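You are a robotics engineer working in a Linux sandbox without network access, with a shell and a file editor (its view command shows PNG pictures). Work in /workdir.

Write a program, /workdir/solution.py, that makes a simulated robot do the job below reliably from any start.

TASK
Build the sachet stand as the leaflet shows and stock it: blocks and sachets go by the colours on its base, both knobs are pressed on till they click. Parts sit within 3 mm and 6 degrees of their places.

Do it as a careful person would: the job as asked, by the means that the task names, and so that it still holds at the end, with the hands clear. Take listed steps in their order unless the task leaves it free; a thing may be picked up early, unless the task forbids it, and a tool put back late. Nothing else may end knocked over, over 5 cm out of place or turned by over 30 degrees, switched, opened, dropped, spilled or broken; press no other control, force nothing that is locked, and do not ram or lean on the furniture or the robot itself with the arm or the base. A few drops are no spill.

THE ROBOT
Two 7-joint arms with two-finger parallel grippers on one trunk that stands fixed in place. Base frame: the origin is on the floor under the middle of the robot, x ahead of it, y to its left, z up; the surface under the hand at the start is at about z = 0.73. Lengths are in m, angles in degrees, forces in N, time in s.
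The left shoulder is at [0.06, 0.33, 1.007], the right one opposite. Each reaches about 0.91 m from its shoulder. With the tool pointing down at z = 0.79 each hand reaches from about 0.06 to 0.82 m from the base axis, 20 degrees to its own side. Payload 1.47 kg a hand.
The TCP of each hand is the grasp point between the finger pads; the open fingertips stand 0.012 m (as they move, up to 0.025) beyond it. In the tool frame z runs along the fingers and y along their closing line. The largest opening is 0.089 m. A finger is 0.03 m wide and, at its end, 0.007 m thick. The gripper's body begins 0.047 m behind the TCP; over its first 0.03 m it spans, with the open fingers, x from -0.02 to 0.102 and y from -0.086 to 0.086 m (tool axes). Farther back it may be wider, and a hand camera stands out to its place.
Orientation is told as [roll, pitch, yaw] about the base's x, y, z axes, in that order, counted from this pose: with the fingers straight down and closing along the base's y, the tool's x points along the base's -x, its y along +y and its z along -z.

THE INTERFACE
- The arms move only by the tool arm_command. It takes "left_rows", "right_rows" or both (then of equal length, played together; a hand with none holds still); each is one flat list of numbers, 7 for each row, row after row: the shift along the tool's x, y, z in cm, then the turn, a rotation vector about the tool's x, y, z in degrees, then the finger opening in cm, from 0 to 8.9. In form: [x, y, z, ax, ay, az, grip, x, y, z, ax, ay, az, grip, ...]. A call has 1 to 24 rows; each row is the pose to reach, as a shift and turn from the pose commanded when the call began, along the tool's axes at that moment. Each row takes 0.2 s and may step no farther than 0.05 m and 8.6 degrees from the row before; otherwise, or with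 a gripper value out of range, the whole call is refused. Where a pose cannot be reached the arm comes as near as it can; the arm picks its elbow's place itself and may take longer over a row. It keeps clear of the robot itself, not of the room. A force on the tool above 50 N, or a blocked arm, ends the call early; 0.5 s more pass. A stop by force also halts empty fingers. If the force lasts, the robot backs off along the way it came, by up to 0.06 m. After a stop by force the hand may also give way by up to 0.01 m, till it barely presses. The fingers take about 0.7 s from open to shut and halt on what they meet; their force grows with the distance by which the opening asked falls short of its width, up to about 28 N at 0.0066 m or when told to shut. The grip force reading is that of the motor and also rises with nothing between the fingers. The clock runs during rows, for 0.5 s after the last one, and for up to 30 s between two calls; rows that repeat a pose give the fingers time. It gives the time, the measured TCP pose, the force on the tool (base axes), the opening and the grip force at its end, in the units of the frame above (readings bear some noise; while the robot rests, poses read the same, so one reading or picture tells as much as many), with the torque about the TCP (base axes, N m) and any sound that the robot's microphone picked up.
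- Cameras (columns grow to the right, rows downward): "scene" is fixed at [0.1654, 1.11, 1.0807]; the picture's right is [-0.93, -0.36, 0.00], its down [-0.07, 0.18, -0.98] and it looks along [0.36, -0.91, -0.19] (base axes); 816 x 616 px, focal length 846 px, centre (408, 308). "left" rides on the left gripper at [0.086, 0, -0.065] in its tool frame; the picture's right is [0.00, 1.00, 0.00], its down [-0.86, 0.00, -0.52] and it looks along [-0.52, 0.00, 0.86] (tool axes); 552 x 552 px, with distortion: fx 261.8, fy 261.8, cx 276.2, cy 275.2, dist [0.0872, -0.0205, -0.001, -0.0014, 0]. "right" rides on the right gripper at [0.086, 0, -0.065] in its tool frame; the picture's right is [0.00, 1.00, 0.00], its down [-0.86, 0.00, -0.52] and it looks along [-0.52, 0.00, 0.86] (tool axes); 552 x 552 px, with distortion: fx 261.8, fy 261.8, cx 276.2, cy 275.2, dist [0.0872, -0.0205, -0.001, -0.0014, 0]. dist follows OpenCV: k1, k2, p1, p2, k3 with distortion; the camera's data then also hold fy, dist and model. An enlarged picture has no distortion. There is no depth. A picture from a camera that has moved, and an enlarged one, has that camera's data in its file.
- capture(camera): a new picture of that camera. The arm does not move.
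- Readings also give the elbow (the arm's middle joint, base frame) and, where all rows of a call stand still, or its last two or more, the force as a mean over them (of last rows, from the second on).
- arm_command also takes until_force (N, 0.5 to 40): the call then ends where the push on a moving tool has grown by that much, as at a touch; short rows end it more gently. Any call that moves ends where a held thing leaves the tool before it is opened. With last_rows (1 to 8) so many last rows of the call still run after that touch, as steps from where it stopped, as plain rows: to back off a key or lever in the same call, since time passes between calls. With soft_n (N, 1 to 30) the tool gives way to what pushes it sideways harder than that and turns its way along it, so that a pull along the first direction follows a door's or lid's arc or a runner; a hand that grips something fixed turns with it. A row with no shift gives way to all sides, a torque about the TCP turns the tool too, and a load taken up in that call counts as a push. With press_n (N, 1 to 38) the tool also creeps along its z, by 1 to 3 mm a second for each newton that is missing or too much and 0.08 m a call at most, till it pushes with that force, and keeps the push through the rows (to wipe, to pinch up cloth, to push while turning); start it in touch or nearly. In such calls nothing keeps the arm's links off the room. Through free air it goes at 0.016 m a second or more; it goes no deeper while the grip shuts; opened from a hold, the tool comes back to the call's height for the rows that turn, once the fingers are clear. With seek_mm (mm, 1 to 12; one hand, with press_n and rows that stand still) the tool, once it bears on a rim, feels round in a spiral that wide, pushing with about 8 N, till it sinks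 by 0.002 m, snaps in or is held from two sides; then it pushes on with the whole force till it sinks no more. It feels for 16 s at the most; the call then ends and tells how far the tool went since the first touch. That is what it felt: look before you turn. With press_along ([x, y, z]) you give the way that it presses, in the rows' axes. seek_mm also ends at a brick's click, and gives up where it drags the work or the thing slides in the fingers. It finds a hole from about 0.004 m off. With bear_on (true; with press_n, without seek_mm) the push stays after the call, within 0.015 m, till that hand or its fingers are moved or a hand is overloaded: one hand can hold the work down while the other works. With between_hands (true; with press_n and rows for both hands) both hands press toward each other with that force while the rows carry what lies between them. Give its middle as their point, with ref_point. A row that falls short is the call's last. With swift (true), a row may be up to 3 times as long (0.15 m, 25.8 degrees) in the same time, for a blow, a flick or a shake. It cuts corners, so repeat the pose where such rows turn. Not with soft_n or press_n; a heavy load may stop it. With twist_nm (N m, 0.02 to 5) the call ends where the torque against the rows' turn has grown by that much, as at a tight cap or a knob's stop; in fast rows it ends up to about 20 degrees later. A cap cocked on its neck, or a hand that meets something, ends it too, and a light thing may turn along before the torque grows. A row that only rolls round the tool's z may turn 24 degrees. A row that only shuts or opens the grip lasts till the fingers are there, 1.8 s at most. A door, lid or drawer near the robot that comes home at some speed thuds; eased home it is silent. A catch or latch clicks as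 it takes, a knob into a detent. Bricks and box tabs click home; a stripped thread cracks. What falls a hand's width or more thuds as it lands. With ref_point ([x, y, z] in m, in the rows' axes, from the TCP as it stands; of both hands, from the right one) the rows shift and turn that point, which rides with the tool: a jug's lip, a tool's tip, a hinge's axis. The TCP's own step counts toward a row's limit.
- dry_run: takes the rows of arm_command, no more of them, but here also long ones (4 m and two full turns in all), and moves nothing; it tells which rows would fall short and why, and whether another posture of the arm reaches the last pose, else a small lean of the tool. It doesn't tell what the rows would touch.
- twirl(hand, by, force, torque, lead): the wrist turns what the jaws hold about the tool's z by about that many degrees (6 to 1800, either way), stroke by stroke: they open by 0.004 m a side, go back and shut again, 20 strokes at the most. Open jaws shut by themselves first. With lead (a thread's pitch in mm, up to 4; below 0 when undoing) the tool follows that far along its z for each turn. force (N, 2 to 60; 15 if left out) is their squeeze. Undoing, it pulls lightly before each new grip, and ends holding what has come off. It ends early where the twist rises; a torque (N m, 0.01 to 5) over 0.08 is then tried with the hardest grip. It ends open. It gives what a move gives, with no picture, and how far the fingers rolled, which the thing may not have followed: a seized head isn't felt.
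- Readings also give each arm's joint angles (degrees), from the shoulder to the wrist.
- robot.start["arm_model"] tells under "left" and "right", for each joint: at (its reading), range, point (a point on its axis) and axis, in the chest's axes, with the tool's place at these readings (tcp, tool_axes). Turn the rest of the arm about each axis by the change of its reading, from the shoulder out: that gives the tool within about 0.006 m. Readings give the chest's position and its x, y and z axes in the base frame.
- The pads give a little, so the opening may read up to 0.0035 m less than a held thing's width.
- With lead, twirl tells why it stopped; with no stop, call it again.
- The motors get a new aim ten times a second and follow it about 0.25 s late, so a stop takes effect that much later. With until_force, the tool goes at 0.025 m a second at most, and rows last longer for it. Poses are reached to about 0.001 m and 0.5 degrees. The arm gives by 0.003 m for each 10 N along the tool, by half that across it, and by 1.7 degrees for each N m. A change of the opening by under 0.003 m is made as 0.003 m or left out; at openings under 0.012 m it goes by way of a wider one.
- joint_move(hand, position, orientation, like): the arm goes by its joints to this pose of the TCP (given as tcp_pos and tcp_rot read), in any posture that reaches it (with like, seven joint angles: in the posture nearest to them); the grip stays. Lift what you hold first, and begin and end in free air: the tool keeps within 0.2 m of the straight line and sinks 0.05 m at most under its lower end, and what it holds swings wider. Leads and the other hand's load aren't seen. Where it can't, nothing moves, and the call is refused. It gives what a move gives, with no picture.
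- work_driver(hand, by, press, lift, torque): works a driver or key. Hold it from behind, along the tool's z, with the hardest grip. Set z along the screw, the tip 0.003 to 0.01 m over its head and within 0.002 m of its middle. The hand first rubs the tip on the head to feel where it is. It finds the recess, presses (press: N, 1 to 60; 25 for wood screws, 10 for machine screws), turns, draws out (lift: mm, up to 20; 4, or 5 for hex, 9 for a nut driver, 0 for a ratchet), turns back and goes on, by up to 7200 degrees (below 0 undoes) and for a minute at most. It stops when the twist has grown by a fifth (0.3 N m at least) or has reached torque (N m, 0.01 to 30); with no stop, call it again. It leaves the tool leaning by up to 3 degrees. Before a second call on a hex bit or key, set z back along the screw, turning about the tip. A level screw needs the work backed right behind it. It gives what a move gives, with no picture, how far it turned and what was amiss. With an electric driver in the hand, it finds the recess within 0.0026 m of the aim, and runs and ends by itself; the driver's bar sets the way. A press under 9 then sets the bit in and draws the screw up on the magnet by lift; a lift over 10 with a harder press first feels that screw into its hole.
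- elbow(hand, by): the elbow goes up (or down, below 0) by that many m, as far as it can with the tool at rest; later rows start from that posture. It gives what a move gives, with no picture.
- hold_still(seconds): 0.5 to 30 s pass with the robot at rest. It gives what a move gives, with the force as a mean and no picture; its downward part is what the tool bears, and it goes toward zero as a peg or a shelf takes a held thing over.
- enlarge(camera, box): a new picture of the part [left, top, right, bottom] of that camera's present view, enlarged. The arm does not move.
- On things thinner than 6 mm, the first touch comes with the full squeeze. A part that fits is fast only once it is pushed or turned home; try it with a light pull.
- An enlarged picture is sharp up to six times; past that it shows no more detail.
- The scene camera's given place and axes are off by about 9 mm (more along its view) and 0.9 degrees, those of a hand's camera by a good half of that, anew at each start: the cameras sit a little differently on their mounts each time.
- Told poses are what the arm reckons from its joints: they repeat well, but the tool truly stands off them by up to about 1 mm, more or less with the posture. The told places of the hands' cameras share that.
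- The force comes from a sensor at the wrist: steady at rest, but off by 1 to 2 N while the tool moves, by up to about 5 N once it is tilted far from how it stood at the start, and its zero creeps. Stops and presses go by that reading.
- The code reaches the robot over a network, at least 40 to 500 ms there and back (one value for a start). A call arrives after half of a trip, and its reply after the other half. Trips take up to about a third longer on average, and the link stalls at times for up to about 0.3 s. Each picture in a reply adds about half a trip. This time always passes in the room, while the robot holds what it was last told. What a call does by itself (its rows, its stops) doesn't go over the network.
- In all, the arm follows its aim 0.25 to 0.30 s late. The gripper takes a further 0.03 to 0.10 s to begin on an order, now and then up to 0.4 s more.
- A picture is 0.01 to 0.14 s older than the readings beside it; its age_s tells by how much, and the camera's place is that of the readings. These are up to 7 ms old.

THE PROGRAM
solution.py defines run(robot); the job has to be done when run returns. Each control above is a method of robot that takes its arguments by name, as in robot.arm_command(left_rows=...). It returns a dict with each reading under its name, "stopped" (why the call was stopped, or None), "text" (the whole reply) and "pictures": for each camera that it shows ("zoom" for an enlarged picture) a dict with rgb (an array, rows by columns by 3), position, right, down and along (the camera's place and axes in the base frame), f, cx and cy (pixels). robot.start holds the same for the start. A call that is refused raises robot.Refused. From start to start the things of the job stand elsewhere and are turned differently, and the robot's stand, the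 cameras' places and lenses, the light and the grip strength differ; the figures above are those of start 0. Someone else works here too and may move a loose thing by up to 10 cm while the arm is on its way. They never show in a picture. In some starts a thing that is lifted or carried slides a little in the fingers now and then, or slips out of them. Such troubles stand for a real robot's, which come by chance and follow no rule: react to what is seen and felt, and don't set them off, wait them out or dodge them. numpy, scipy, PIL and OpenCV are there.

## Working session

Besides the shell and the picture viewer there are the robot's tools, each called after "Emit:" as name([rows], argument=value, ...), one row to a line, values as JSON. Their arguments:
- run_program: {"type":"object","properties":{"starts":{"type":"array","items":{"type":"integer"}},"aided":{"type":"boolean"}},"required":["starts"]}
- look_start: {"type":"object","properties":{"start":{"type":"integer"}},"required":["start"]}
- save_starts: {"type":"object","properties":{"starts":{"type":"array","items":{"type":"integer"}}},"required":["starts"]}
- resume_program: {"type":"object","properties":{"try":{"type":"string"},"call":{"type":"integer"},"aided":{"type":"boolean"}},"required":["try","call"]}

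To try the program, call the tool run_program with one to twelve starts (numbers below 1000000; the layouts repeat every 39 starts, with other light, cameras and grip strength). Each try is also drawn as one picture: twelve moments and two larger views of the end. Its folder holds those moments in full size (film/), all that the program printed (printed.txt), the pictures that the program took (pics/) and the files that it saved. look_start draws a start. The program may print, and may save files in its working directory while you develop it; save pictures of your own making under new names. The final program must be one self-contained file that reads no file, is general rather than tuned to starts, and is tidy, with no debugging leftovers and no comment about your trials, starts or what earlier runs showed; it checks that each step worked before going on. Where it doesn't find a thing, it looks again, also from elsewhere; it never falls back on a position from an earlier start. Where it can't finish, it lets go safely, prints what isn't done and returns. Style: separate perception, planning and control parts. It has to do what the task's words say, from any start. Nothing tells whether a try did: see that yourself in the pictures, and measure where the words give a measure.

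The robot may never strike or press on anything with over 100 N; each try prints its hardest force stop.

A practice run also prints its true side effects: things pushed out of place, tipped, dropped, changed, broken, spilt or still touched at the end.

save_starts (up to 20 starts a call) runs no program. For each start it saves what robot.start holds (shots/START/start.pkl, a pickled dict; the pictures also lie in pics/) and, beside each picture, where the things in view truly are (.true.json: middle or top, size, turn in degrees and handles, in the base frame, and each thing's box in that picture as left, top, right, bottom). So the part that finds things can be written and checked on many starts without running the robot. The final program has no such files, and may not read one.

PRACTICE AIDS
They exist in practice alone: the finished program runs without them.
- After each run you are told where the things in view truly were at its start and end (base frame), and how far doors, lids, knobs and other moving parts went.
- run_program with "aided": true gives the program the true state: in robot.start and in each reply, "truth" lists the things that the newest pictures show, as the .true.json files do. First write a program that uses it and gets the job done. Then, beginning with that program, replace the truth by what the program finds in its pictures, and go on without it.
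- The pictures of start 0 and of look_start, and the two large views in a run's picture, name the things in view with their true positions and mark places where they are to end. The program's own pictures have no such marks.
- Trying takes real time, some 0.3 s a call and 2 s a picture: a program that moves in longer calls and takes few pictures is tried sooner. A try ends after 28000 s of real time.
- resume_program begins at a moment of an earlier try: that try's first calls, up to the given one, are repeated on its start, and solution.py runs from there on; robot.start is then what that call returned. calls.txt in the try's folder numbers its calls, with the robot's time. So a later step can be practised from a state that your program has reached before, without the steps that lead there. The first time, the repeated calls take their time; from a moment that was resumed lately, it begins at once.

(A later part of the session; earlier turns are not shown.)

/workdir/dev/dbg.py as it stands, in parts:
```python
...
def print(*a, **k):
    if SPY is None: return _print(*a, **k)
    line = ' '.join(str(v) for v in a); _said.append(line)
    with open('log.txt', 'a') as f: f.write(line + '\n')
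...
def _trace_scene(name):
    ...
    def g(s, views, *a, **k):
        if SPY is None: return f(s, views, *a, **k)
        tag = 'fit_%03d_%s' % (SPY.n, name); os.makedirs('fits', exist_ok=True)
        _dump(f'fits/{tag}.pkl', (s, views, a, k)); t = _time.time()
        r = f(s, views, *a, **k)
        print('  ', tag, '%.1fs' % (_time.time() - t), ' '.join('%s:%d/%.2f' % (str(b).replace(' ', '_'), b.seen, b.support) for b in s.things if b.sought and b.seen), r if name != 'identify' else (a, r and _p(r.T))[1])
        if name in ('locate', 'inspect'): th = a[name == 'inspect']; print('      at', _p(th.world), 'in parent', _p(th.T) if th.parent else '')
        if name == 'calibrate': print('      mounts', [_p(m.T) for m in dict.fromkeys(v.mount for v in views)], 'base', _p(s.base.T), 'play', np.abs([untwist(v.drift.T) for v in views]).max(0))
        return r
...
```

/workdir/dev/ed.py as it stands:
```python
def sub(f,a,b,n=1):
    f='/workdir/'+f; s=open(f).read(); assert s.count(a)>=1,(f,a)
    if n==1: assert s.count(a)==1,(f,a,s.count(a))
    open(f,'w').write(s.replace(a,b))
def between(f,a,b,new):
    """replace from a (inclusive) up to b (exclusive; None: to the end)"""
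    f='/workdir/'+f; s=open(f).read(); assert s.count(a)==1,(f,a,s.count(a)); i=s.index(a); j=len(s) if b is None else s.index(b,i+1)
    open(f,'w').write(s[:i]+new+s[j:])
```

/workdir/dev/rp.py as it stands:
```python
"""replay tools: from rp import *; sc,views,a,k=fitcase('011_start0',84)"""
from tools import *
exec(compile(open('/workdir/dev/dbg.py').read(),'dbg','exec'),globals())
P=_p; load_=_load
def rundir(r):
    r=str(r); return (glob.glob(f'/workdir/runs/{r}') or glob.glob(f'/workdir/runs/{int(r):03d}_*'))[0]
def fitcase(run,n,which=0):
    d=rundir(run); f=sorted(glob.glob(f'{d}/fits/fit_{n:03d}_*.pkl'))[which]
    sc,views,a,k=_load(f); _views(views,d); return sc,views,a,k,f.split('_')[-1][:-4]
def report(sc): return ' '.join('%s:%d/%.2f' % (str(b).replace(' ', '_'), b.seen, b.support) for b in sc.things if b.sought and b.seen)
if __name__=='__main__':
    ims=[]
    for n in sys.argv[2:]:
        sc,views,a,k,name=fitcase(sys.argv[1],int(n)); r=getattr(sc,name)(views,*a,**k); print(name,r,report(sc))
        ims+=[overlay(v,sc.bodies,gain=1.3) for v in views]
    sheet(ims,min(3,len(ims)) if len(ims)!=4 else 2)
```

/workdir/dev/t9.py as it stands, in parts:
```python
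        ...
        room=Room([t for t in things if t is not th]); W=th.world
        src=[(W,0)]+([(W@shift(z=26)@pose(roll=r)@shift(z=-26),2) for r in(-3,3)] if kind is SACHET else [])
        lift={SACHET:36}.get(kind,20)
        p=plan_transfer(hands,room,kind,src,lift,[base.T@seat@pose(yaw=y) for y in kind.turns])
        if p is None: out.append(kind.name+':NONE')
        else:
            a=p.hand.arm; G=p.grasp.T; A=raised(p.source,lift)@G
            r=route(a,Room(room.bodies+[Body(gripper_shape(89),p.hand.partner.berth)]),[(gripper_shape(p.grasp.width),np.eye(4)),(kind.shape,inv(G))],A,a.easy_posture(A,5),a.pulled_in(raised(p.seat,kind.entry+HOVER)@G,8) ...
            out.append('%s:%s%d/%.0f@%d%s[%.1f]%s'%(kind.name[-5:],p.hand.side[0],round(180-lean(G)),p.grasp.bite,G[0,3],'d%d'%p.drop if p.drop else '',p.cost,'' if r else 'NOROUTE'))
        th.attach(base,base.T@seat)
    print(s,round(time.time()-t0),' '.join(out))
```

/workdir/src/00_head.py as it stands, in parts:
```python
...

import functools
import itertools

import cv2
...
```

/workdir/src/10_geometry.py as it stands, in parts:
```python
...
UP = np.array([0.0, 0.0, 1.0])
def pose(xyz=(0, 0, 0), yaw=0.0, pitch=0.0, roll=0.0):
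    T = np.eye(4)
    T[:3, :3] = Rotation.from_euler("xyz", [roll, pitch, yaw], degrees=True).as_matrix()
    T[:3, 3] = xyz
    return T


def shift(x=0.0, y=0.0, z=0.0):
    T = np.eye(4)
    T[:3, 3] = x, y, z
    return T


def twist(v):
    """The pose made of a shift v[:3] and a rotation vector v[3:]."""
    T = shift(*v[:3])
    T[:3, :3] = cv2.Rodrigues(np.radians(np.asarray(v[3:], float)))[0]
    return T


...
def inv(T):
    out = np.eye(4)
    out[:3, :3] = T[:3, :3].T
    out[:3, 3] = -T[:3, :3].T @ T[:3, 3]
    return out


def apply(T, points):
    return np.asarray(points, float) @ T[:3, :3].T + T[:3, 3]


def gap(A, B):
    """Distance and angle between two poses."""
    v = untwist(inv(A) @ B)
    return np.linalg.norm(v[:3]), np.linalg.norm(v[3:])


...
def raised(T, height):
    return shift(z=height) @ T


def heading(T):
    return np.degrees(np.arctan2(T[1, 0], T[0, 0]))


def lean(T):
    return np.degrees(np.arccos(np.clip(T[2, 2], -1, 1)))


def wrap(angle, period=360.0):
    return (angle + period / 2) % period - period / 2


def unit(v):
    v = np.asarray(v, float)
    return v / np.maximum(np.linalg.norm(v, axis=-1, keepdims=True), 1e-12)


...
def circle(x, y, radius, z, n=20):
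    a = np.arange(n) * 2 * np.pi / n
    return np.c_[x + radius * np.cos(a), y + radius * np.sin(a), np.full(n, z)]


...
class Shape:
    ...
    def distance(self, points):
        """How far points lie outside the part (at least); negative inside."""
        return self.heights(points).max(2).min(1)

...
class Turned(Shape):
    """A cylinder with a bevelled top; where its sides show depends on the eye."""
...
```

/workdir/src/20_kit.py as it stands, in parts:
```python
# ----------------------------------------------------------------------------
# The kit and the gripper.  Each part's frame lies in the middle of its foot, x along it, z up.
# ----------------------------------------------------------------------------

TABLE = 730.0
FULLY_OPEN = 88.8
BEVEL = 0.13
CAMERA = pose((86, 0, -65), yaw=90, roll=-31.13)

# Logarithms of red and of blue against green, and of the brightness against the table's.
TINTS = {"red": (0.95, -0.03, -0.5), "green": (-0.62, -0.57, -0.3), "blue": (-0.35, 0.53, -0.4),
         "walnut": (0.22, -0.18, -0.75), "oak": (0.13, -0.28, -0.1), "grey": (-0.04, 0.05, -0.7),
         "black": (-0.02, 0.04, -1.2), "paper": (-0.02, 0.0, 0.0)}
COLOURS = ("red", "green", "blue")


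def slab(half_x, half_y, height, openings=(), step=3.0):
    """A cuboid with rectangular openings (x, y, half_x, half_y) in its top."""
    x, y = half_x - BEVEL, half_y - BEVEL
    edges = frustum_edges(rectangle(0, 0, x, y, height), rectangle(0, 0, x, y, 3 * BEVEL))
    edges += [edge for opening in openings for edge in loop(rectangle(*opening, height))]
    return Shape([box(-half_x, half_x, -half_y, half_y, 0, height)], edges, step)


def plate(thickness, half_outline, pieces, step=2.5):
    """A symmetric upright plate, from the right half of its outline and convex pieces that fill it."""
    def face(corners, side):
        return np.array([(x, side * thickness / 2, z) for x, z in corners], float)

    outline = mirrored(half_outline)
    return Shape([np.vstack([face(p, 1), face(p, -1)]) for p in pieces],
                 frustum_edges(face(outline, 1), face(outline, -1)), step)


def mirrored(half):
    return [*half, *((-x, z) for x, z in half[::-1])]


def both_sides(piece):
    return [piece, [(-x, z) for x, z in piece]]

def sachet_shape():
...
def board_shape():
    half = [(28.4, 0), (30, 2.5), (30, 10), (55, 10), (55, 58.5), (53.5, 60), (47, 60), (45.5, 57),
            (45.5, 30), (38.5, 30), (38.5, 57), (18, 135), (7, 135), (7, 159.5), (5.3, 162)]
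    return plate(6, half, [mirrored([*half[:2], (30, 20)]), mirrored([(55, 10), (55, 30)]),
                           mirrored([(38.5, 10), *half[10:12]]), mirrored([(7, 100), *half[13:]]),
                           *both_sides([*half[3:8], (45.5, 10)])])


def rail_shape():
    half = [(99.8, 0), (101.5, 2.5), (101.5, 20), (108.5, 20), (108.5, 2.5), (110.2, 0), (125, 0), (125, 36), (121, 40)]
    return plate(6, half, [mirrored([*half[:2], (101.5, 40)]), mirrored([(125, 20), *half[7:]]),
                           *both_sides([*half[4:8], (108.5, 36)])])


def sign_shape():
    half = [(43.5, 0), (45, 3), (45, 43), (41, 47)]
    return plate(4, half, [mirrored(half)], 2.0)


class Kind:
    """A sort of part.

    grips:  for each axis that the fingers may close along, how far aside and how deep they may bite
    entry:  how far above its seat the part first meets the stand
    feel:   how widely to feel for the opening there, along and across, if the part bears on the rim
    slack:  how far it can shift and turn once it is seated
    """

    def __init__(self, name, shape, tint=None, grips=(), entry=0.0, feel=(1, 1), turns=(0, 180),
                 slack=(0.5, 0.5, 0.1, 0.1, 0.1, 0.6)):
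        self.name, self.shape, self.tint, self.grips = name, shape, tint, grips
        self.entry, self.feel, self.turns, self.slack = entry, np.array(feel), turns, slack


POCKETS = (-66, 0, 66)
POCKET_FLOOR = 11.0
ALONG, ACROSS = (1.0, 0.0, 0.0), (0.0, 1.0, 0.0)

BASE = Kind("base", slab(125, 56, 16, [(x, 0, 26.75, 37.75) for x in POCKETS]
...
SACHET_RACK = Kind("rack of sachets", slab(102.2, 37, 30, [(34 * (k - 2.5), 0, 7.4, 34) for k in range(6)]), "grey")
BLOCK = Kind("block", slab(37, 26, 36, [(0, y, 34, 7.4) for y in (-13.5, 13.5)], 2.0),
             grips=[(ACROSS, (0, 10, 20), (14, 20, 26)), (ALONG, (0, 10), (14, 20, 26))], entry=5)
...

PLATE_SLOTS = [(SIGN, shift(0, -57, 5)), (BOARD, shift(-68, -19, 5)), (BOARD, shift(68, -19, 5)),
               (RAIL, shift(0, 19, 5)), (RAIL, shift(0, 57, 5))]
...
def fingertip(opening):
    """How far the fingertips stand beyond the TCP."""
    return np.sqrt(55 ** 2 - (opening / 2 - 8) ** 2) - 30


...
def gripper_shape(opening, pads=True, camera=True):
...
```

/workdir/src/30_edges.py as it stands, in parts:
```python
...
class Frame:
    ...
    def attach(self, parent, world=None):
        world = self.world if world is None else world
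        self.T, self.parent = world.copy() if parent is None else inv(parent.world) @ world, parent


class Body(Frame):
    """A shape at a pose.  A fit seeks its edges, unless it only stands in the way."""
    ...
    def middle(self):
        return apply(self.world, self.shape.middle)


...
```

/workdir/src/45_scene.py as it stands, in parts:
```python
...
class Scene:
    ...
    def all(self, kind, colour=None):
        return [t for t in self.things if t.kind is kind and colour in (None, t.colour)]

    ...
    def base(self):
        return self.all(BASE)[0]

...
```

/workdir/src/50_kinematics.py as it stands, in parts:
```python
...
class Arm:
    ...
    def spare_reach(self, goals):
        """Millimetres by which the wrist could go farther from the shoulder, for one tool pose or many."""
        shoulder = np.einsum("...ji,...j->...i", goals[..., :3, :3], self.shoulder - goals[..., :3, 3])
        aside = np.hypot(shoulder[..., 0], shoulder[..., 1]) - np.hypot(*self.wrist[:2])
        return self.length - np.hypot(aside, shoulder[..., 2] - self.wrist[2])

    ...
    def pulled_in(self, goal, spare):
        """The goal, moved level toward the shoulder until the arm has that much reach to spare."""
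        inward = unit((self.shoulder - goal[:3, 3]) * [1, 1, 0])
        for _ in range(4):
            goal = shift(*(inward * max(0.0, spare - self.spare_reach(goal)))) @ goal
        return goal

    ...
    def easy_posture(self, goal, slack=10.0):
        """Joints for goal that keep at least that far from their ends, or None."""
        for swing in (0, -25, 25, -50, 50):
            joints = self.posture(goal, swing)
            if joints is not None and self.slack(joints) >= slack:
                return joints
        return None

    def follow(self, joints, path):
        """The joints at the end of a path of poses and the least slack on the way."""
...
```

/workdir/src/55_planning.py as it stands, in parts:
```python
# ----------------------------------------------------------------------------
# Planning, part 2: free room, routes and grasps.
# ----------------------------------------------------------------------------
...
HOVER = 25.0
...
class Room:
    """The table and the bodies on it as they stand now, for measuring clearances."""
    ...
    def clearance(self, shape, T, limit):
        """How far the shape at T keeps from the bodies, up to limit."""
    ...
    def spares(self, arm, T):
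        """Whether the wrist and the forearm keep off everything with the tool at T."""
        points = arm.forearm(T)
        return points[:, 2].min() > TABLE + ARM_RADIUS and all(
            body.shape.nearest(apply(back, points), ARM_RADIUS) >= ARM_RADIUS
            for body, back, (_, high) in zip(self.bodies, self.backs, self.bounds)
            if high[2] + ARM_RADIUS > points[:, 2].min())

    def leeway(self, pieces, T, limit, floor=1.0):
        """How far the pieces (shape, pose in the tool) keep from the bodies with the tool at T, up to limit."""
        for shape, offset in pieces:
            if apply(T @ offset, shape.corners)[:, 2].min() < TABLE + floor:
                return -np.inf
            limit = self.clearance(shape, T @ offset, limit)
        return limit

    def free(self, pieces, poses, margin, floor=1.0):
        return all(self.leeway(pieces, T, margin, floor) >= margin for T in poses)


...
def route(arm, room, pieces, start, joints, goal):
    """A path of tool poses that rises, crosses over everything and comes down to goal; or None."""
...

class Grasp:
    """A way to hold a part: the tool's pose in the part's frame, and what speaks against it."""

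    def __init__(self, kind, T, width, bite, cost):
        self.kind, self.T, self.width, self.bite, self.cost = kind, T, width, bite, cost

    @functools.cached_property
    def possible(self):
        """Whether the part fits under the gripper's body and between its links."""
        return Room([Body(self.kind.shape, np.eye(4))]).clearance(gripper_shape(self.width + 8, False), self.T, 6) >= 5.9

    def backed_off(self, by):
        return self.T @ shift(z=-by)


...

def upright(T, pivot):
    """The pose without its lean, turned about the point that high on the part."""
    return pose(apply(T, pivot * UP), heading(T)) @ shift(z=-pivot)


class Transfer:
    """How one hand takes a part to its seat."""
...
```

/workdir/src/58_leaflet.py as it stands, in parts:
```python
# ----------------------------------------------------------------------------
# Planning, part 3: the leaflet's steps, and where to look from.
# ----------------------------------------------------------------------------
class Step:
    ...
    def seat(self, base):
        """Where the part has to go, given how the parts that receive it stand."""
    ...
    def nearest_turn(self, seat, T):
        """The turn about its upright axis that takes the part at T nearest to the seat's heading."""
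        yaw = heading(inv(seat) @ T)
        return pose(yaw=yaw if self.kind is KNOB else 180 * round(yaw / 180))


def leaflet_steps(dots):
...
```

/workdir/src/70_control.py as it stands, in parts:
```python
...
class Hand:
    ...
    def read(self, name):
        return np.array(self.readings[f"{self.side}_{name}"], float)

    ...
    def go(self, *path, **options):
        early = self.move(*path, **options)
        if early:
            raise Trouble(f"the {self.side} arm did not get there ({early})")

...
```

View /workdir/tmp/m.png

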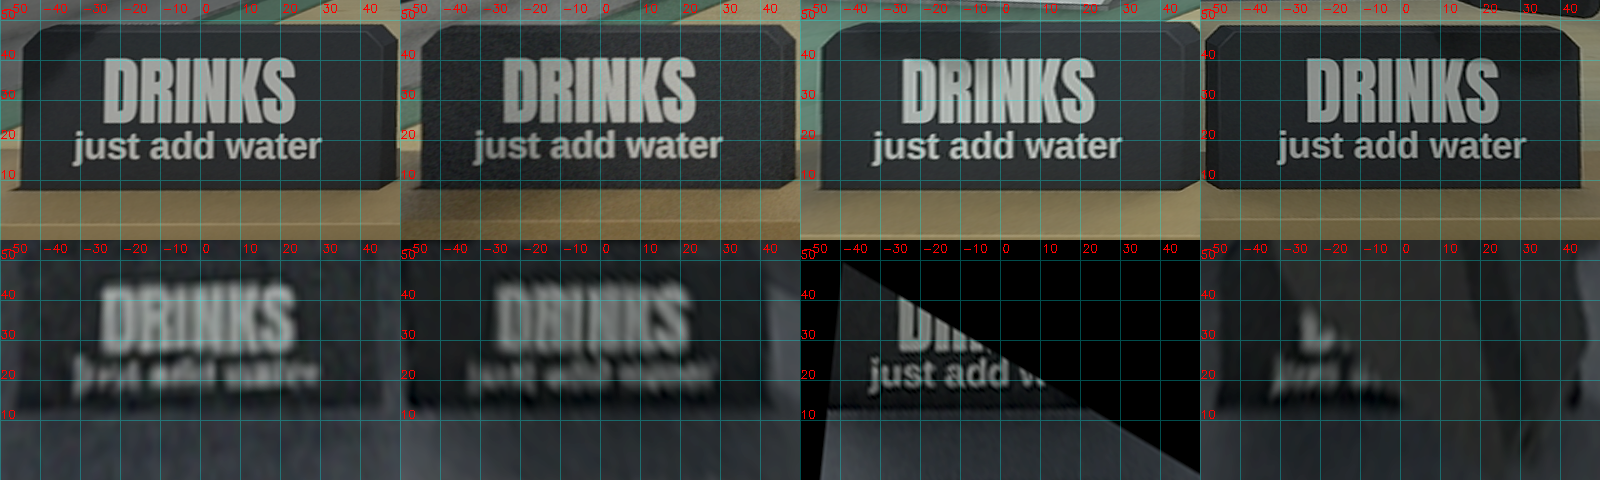

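```bash
cd /workdir && cp -r src tmp/src_v20 && cat > tmp/a.py <<'E'
from ed import *
between('src/20_kit.py','class Kind:','POCKETS =','''class Kind:
    """A sort of part.

    grips:  for each line that the fingers may close along: its direction, the part's width on it,
            how far aside and how deep they may bite, and where it is centred if not in the part's middle
    entry:  how far above its seat the part first meets the stand
    feel:   how widely to feel for the opening there, along and across, if the part bears on the rim
    slack:  how far it can shift and turn once it is seated
    marks:  points of its surface that are lighter than their images in the part turned upside down
    """

    def __init__(self, name, shape, tint=None, grips=(), entry=0.0, feel=(1, 1), turns=(0, 180),
                 slack=(0.5, 0.5, 0.1, 0.1, 0.1, 0.6), marks=()):
        self.name, self.shape, self.tint, self.grips = name, shape, tint, grips
        self.entry, self.feel, self.turns, self.slack = entry, np.array(feel), turns, slack
        self.marks = np.array(marks, float).reshape(-1, 3)


''')
between('src/20_kit.py','BLOCK = Kind(','PLATE_SLOTS =','''BLOCK = Kind("block", slab(37, 26, 36, [(0, y, 34, 7.4) for y in (-13.5, 13.5)], 2.0), None,
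             [(ACROSS, 52, (0, 10, 20, 34), (14, 20, 26)), (ALONG, 74, (0, 10, 22), (14, 20, 26)),
              (UP, 36, (0, 20, 34), (14, 26))], 5)
SACHET = Kind("sachet", sachet_shape(), None,
              [(ACROSS, 6.4, (0, 12, 24), (23, 28)), (ALONG, 65, (0, 12, 24), (2, 3.5, 7, 12)),
               (UP, 82, (0, 16), (2, 3.5, 7, 12))], 32, (1.5, 0),
              marks=list(itertools.product((-21, -18, 18, 21), (-4.5, 4.5), (47, 50, 53))))
BOARD = Kind("end board", board_shape(), "oak",
             [(ACROSS, 6, (0, 12, 24, 36), (30, 40, 52)), (ALONG, 14, (0, 5, 10), (3.5, 5, 9, 14)),
              (ALONG, 60, (15,), (3.5, 5, 9)), (UP, 50, (51, 58), (3.5, 5, 9), 35)], 10, (0.3, 1),
             slack=(0.3, 0.3, 0.1, 0.6, 0.1, 0.4))
RAIL = Kind("side rail", rail_shape(), "oak",
            [(ACROSS, 6, (0, 33), (9, 14)), (ACROSS, 6, range(72, 128, 4), (16, 24, 32)),
             (UP, 40, (0, 25, 50, 80), (3.5, 5, 9, 14))], 50)
BAR = Kind("top bar", slab(125, 15, 12, [(0, 0, 45.5, 2.45), (-105, 0, 3.55, 7.7), (105, 0, 3.55, 7.7)], 2.0), "oak",
           [(ACROSS, 30, (0, 16, 32, 64), (10.5, 8.5)), (UP, 12, (0, 32, 64), (14, 22))], 27, (1, 0.5),
           slack=(0.7, 0.6, 0.3, 0.5, 0.1, 0.3))
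KNOB = Kind("knob", Turned(13, 17, 11, 21), "walnut",
            [((np.cos(a), np.sin(a), 0.0), 26, (0, 4, 8, 11), (8, 11, 14, 17)) for a in np.radians(range(0, 180, 30))],
            15, (1.5, 1.5), range(0, 360, 30), marks=circle(0, 0, 4, 21.5, 8))
SIGN = Kind("sign", sign_shape(), "black",
            [(ACROSS, 4, (0, 12, 24, 36), (18, 26)), (UP, 47, (0, 14, 28), (2, 3, 7, 12))], 8, (0.3, 1),
            marks=list(itertools.product(range(-22, 23, 2), (-2.5, 2.5), (35, 38))))

''')
between('src/55_planning.py','class Grasp:',None,'')
sub('src/55_planning.py','# Planning, part 2: free room, routes and grasps.','# Planning, part 2: free room and routes.')
open('src/56_grasps.py','w').write('''# ----------------------------------------------------------------------------
# Planning, part 3: how to hold a part, and how to pass it from hand to hand.
# ----------------------------------------------------------------------------

MEETING_PLACES = ((430, 0, 1030), (480, 0, 1100))


class Grasp:
    """A way to hold a part: the tool's pose in the part's frame, and what speaks against it."""

    def __init__(self, kind, T, width, bite, cost):
        self.kind, self.T, self.width, self.bite, self.cost = kind, T, width, bite, cost

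    @functools.cached_property
    def possible(self):
        """Whether the part fits under the gripper's body, between its links and between its open pads."""
        part = Room([Body(self.kind.shape, np.eye(4))])
        return all(part.clearance(gripper_shape(self.width + 8, pads), self.T, least) >= least
                   for pads, least in ((False, 5.9), (True, 1.5)))

    def backed_off(self, by):
        return self.T @ shift(z=-by)

    def opened(self, by):
        return min(self.width + by, FULLY_OPEN)


def pinched_section(shape, middle, axis, width, plane):
    """The points, in the plane midway between the pads, at which the pads would both bear."""
    reach = np.ceil(shape.radius) + 30
    cells = middle + np.mgrid[-reach:reach, -reach:reach].reshape(2, -1).T @ plane
    cells = cells[((cells > shape.low - 0.1) & (cells < shape.high + 0.1)).all(1)]
    inner = width / 2 - 1 if width > 10 else 0
    return cells[np.all([(shape.distance(cells + side * inner * axis) < 0.05)
                         & (shape.distance(cells + side * (width / 2 + 1.5) * axis) > 0) for side in (1, -1)], axis=0)]


@functools.lru_cache(maxsize=None)
def grasps(kind):
    shape, found = kind.shape, []
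    for axis, width, asides, bites, *height in kind.grips:
        axis = np.array(axis)
        top = np.array(ACROSS) if axis[2] else UP
        side = np.cross(top, axis)
        section = pinched_section(shape, np.array([0, 0, *(height or shape.middle[2:])]), axis, width, [side, top])
        centre = section.mean(0)
        angles = range(0, 360, 15) if axis[2] else [*range(-60, 65, 5), *range(75, 300, 15)]
        for angle, aside in itertools.product(np.radians(angles), {sign * a for a in asides for sign in (1, -1)}):
            z = np.sin(angle) * side - np.cos(angle) * top
            x = np.cross(axis, z)
            strip = section[np.abs((section - centre) @ x - aside) < 15] - centre
            for bite in bites if len(strip) else ():
                tip = (strip @ z).min() + bite
                held = strip[(strip @ z < tip) & (strip @ z > tip - 40)]
                cost = 250 / len(held) + abs(held.mean(0) @ side) / 25 + 3 / bite
                for sign in (1, -1):
                    T = shift(*(centre + aside * x + (tip - fingertip(width)) * z))
                    T[:3, :3] = np.c_[sign * x, sign * axis, z]
                    found.append(Grasp(kind, T, width, bite, cost))
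    return found


def strain(spare):
    """The cost of working with so little reach to spare."""
    return np.where(spare < 5, np.inf, (np.clip(70 - spare, 0, None) / 30) ** 2 + 25 / np.maximum(spare, 5))


class Site:
    """A pose at which a part is to be taken or let go, and which it leaves or reaches by rise, straight up or down."""

    TAKING = ((18, 0.0), (11, 0.4), (7, 1.5))
    LEAVING = ((12, 0.0), (7, 0.2))

    def __init__(self, room, T, rise, openings, cost=0.0, drops=(0,)):
        self.room, self.T, self.rise, self.openings, self.cost, self.drops = room, T, rise, openings, cost, drops
        self.fingers, self.arms = functools.cache(self.fingers), functools.cache(self.arms)

    def estimate(self, hand, tools):
        """The cost of the tilt and of the stretch, for each of the tool's poses in the part's frame."""
        spare = np.minimum(*(hand.arm.spare_reach(raised(self.T, up) @ tools) for up in (0, self.rise)))
        tilt = np.degrees(np.arccos(np.clip(-(self.T @ tools)[..., 2, 2], -1, 1)))
        return np.where(tilt < 63, self.cost + (tilt / 31) ** 2 + strain(spare), np.inf)

    def squeeze(self, opening, poses):
        """The cost of passing close by the things around."""
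        least = 6.0
        for T in poses:
            least = self.room.leeway([(gripper_shape(opening), np.eye(4))], T, least, 0.7)
            if least < 0.4:
                return np.inf
        return ((6 - least) / 4) ** 2

    def fingers(self, grasp):
        """The cost of finding room for the fingers, their best opening, and how far above the site they let go."""
        for drop in self.drops if grasp.possible else ():
            T = raised(self.T, drop)
            shut = self.squeeze(grasp.width, [raised(T, up) @ grasp.T for up in np.linspace(0, self.rise, 4)])
            way = [T @ grasp.backed_off(by) for by in np.linspace(0, grasp.bite + 12, 4)]
            best = (np.inf, 0)
            for extra, cost in self.openings if np.isfinite(shut) else ():
                if best[0] > max(cost, shut):
                    best = min(best, (cost + max(shut, self.squeeze(grasp.opened(extra), way)), grasp.opened(extra)))
            if np.isfinite(best[0]):
                return best[0] + drop / 8, best[1], drop
        return np.inf, None, 0

    def arms(self, hand, grasp):
        """The cost of coming near the joints' ends; infinite where the arm cannot do it."""
        arm, T = hand.arm, self.T @ grasp.T
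        partner = Room([Body(gripper_shape(FULLY_OPEN), hand.partner.berth)])
        if partner.clearance(gripper_shape(FULLY_OPEN), raised(T, 80), 40) < 40 or not self.room.spares(arm, T):
            return np.inf
        joints = arm.easy_posture(T)
        if joints is None or arm.follow(joints, [raised(T, self.rise)])[1] < 6:
            return np.inf
        return max(0.0, abs(joints[6]) - 110) / 40


class Plan:
    """How one hand holds a part, and the sites at which it takes it or lets it go."""

    def __init__(self, hand, grasp, sites, cost):
        self.hand, self.grasp, self.sites, self.cost = hand, grasp, sites, cost


def plans(hands, options, *choices, shunned=()):
    """Yield the Plans that hold a part in one of these ways at one site out of each choice, the cheapest first."""
    tools, queue = np.array([g.T for g in options]), []
    for hand in hands:
        own = np.array([g.cost for g in options])
        for T in (T for other, T in shunned if other is hand):
            own += 5 * (np.einsum("nij,ij->n", tools[:, :3, :3], T[:3, :3]) > 2.9)
        estimates = {site: site.estimate(hand, tools) for choice in choices for site in choice}
        for sites in itertools.product(*choices):
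            total = own + sum(estimates[site] for site in sites)
            queue += [(total[k], 0, len(queue) + k, hand, options[k], sites) for k in np.flatnonzero(total < 40)]
    queue = [(*row[:2], k, *row[3:]) for k, row in enumerate(queue)]
    heapq.heapify(queue)
    while queue:
        cost, stage, k, hand, grasp, sites = heapq.heappop(queue)
        if stage == 2 * len(sites):
            yield Plan(hand, grasp, sites, cost)
            continue
        site = sites[stage % len(sites)]
        cost += site.fingers(grasp)[0] if stage < len(sites) else site.arms(hand, grasp)
        if np.isfinite(cost):
            heapq.heappush(queue, (cost, stage + 1, k, hand, grasp, sites))


def side_by_side(given, taken):
    """Whether one hand can come, take the part from the other and leave it room to go."""
    for still, moving in ((given, taken), (taken, given)):
        other = Room([Body(gripper_shape(still.width), still.T)])
        ways = [(moving.width, 0), *((moving.opened(14), by) for by in (0, 15, 40))]
        if any(other.clearance(gripper_shape(opening), moving.backed_off(by), 1.9) < 1.9 for opening, by in ways):
            return False
    return True


def meetings(room, giver, given, taken):
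    """Yield poses of the part in mid-air at which both hands can hold it, each from its own side."""
    holds = {giver: given, giver.partner: taken}
    left, right = (holds[hand].T for hand in sorted(holds, key=lambda hand: -hand.arm.shoulder[1]))
    y = unit(apply(left, -200 * UP) - apply(right, -200 * UP))
    ahead = left[:3, 2] + right[:3, 2] + 0.01 * left[:3, 0] + 0.003 * left[:3, 1]
    x = unit(ahead - (ahead @ y) * y)
    between = shift(*(left[:3, 3] + right[:3, 3]) / 2)
    between[:3, :3] = np.c_[x, y, np.cross(x, y)]
    pitches = (60, 30, 90, 0) + ((120, -30, 150, -60, 180, -90, 210, -120) if np.linalg.norm(ahead) < 0.7 else ())
    for place, pitch in itertools.product(MEETING_PLACES, pitches):
        T = pose(place, pitch=pitch) @ inv(between)
        pieces = [(given.kind.shape, np.eye(4)), *((gripper_shape(g.width), g.T) for g in holds.values())]
        if room.free(pieces, [T], 40) and all(
                room.spares(hand.arm, T @ g.T) and hand.arm.easy_posture(T @ g.backed_off(by), 15) is not None
                for hand, g in holds.items() for by in (0, g.bite + 50)):
            yield T


def handovers(room, giver, given, finals):
    """Yield the other hand's grasps that lead on to one of the final Plans, at once or by handing the part back."""
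    for plan in finals:
        if plan.hand is not giver and side_by_side(given, plan.grasp):
            yield plan.grasp
    own = [plan.grasp for plan in finals if plan.hand is giver][:6]
    for taken in sorted(grasps(given.kind), key=lambda g: g.cost)[:1500] if own else ():
        if taken.possible and side_by_side(given, taken) and any(
                side_by_side(taken, last) and next(meetings(room, giver, last, taken), None) is not None for last in own):
            yield taken
''')
sub('src/58_leaflet.py','# Planning, part 3:','# Planning, part 4:')
sub('src/00_head.py','import functools\n','import functools\nimport heapq\n')
sub('src/10_geometry.py','def wrap(','''def upright(T, pivot):
    """The pose without its lean, turned about the point that high on the part."""
    return pose(apply(T, pivot * UP), heading(T)) @ shift(z=-pivot)


def wrap(''')
sub('src/56_grasps.py',"queue += [(total[k], 0, len(queue) + k, hand, options[k], sites) for k in np.flatnonzero(total < 40)]\n    queue = [(*row[:2], k, *row[3:]) for k, row in enumerate(queue)]","queue += [(total[k], hand, options[k], sites) for k in np.flatnonzero(total < 40)]\n    queue = [(cost, 0, k, *rest) for k, (cost, *rest) in enumerate(queue)]")
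between('dev/t9.py',"        src=[(W,0)]","        th.attach(base","""        lift={SACHET:36}.get(kind,20)
        src=[Site(room,W,lift,Site.TAKING)]+([Site(room,W@shift(z=26)@pose(roll=r)@shift(z=-26),lift,Site.TAKING,2) for r in(-3,3)] if kind is SACHET else [])
        seats=[Site(room,base.T@seat@pose(yaw=y),kind.entry+8,Site.LEAVING,drops=(0,3,7) if kind is RAIL else (0,)) for y in kind.turns]
        p=next(plans(hands,grasps(kind),src,seats),None)
        if p is None: out.append(kind.name+':NONE')
        else:
            a=p.hand.arm; G=p.grasp.T; A=raised(p.sites[0].T,lift)@G; drop=p.sites[1].fingers(p.grasp)[2]
            r=route(a,Room(room.bodies+[Body(gripper_shape(89),p.hand.partner.berth)]),[(gripper_shape(p.grasp.width),np.eye(4)),(kind.shape,inv(G))],A,a.easy_posture(A,5),a.pulled_in(raised(p.sites[1].T,kind.entry+HOVER)@G,8))
            out.append('%s:%s%d/w%d/%.0f@%d%s[%.1f]%s'%(kind.name[-5:],p.hand.side[0],round(180-lean(G)),p.grasp.width,p.grasp.bite,G[0,3],'d%d'%drop if drop else '',p.cost,'' if r else 'NOROUTE'))
""")
E
./py tmp/a.py; cat > tmp/a.py <<'E'
from tools import *
for k in (BLOCK,SACHET,BOARD,RAIL,BAR,KNOB,SIGN):
    t=time.time(); g=grasps(k); print(k.name,len(g),{w:(sum(x.width==w for x in g),round(min(x.cost for x in g if x.width==w),2)) for w in {x.width for x in g}},round(time.time()-t,2))
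E
./py tmp/a.py; time ./py dev/t9.py 1 3 5 11 13
```

```text
block 3336 {74: (1200, np.float64(0.45)), 52: (1656, np.float64(0.45)), 36: (480, np.float64(0.45))} 0.12
sachet 2848 {65: (1504, np.float64(8.31)), 82: (544, np.float64(8.31)), 6.4: (800, np.float64(0.42))} 0.09
end board 3940 {50: (288, np.float64(6.27)), 60: (372, np.float64(4.24)), 6: (1680, np.float64(0.27)), 14: (1600, np.float64(1.59))} 0.2
side rail 6468 {40: (1056, np.float64(1.37)), 6: (5412, np.float64(0.83))} 0.3
top bar 1472 {12: (416, np.float64(0.53)), 30: (1056, np.float64(1.07))} 0.07
knob 13440 {26: (13440, np.float64(1.67))} 0.32
sign 1984 {4: (1120, np.float64(0.45)), 47: (864, np.float64(1.88))} 0.07
1 7 block:r25/w74/26@0[3.1] block:r0/w74/26@0[0.9] block:r0/w74/26@0[0.9] achet:r5/w6/28@3[1.2] achet:r5/w6/28@3[2.3] achet:r0/w6/28@0[0.9] achet:r0/w6/28@0[1.3] achet:r0/w6/28@0[0.8] achet:r0/w6/28@0[1.3] board:l15/w6/52@-7[1.4] board:l40/w6/30@-14[8.2]  rail:l25/w6/16@-138[10.2]  rail:l15/w6/16@-135[7.6] p bar:r5/w30/10@-1[1.8] knob:l40/w26/11@-5[7.6] knob:r5/w26/14@9[8.1] sign:r5/w4/26@-2[4.2]
3 10 block:r0/w74/26@0[0.8] block:r10/w74/26@0[0.9] block:r0/w74/26@0[0.7] achet:r0/w6/28@0[0.7] achet:r0/w6/28@0[1.0] achet:r0/w6/28@0[0.6] achet:r0/w6/28@0[0.9] achet:r0/w6/28@0[0.6] achet:r0/w6/28@0[0.9] board:l0/w6/52@0[0.5] board:l5/w6/52@-6[1.0]  rail:l0/w6/9@-33d3[3.9]  rail:l0/w6/9@-33d3[3.8] p bar:r0/w30/10@0[1.3] knob:l0/w26/14@-3[2.8] knob:r0/w26/14@3[2.8] sign:l15/w4/26@31[2.6]
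5 3 block:r20/w74/14@0[3.4] block:r10/w74/26@0[1.4] block:r0/w74/26@0[1.1] achet:r20/w6/28@2[2.0] achet:r15/w6/28@-1[9.7] achet:r10/w6/28@7[1.4] achet:r5/w6/28@3[1.8] achet:r5/w6/28@3[1.1] achet:r0/w6/28@0[3.5] board:l10/w6/40@-3[1.1] board:l30/w6/40@-18[3.5]  rail:l20/w6/16@-136[9.5]  rail:l0/w6/9@-33d3[4.6] p bar:r10/w30/10@-20[4.8] knob:NONE knob:r45/w26/11@-8[10.1] sign:l30/w4/18@-44[5.0]
11 4 block:l30/w52/26@-23[5.0] block:r15/w74/26@0[1.9] block:r5/w74/26@0[1.1] achet:l35/w6/28@27[4.2] achet:r30/w6/28@-12[3.8] achet:r20/w6/28@-2[2.1] achet:r20/w6/28@-2[2.0] achet:r10/w6/28@-7[1.3] achet:r5/w6/28@-3[1.4] board:l0/w6/52@0[0.6] board:l5/w6/52@-6[1.0]  rail:l0/w6/9@-33d3[4.1]  rail:l0/w6/9@-33d3[3.9] p bar:l0/w30/10@0[1.4] knob:l15/w26/14@0[3.8] knob:l30/w26/11@0[6.4] sign:l10/w4/26@-4[1.1]
13 3 block:r35/w74/20@0[7.3] block:r25/w74/26@0[4.1] block:r10/w74/26@0[3.0] achet:r30/w6/28@-34[4.4] achet:r30/w6/28@-12[4.5] achet:r25/w6/28@-7[2.6] achet:r20/w6/28@-2[2.3] achet:r15/w6/28@1[1.8] achet:r10/w6/28@-7[1.9] board:l10/w6/40@-3[1.0] board:l25/w6/52@-6[2.6]  rail:l20/w6/16@-136[11.1]  rail:l0/w6/9@-33d3[4.3] p bar:l20/w30/10@-8[5.8] knob:NONE knob:l35/w26/11@-3[6.2] sign:l30/w4/26@-2[4.4]
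real	0m27.228s
user	0m27.614s
sys	0m0.040s
```

```bash
cd /workdir && cat > tmp/a.py <<'E'
from rp import *
import re,collections
R=collections.defaultdict(list); lows=collections.defaultdict(list)
for f in sorted(glob.glob('runs/020_*/log.txt')):
    L=open(f).read().splitlines(); n=0
    for i,l in enumerate(L):
        if l.startswith('=='): kind=[k for k in _KIT if k in l][-1]; kind='sachet' if 'sachet' in l else kind; n=0
        if l.strip().startswith('low'): n+=1
        if l.startswith('fitted'): lows[kind].append(n)
        if '_inspect' in l:
            v=[float(x) for x in re.findall(r'-?\d+\.\d',L[i+1].split('in parent')[1])]; T=twist(v)
            steps=[s for s in leaflet_steps('abc') if s.kind.name==kind]
            s=min(steps,key=lambda s:np.linalg.norm(s.T[:3,3]-T[:3,3])); D=inv(s.T@s.nearest_turn(s.T,T))@T
            sup=[float(x.split('/')[1]) for x in l.split() if kind.replace(' ','_')+':' in x]
            R[kind+('2' if kind=='knob' and 'clicked' in L[i+2] else '')].append([*D[:3,3],gap(D,np.eye(4))[1],min(sup),l.endswith('True')])
for k,v in R.items(): v=np.array(v); print(k,len(v),'min',v.min(0),'max',v.max(0),lows[k])
E
sed -i 's/^import re,collections/import re,collections\nfrom rp import _KIT/' tmp/a.py; ./py tmp/a.py
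```

```text
block 27 min [-0.6  -0.7  -0.1   0.13  0.9   1.  ] max [0.6  0.7  0.3  0.57 1.   1.  ] [1, 2, 1, 1, 1, 2, 3, 4, 3, 2, 1, 2, 1, 1, 3, 2, 1, 1, 2, 2, 1, 2, 2, 1, 3, 1, 1]
sachet 47 min [-1.1  -1.4  -0.2   0.22  0.85  1.  ] max [1.2  2.3  0.7  4.25 1.   1.  ] [1, 1, 1, 1, 1, 1, 1, 1, 1, 1, 1, 1, 11, 1, 1, 1, 1, 1, 1, 1, 1, 13, 2, 1, 1, 1, 1, 1, 1, 1, 1, 1, 1, 1, 11, 1, 1, 1, 1, 1, 1, 1, 1, 1, 1, 1, 1]
end board 12 min [-0.5  -0.4  -0.4   0.09  0.78  1.  ] max [1.   0.3  0.6  0.61 0.93 1.  ] [1, 1, 1, 1, 1, 1, 1, 1, 5, 1, 3, 1]
side rail 12 min [-0.8  -0.8  -0.6   0.16  0.88  1.  ] max [0.5  0.8  1.   1.03 0.98 1.  ] [1, 1, 1, 1, 1, 1, 1, 1, 1, 1, 1, 1]
top bar 6 min [-0.7  -0.4  -0.1   0.51  0.95  1.  ] max [0.6  0.3  0.4  0.81 0.99 1.  ] [1, 5, 1, 1, 1, 1]
knob 12 min [-0.53 -0.73  1.4   0.2   0.35  1.  ] max [0.7  0.88 2.2  1.08 0.88 1.  ] [3, 1, 1, 1, 1, 1, 1, 1, 1, 1, 1, 1]
knob2 12 min [-0.89 -0.53  0.7   0.07  0.59  1.  ] max [0.9  0.27 1.3  0.77 0.93 1.  ] []
sign 6 min [ 0.   -0.7  -0.3   0.14  0.84  1.  ] max [1.3  0.6  0.3  0.6  0.95 1.  ] [1, 1, 1, 1, 1, 1]
```

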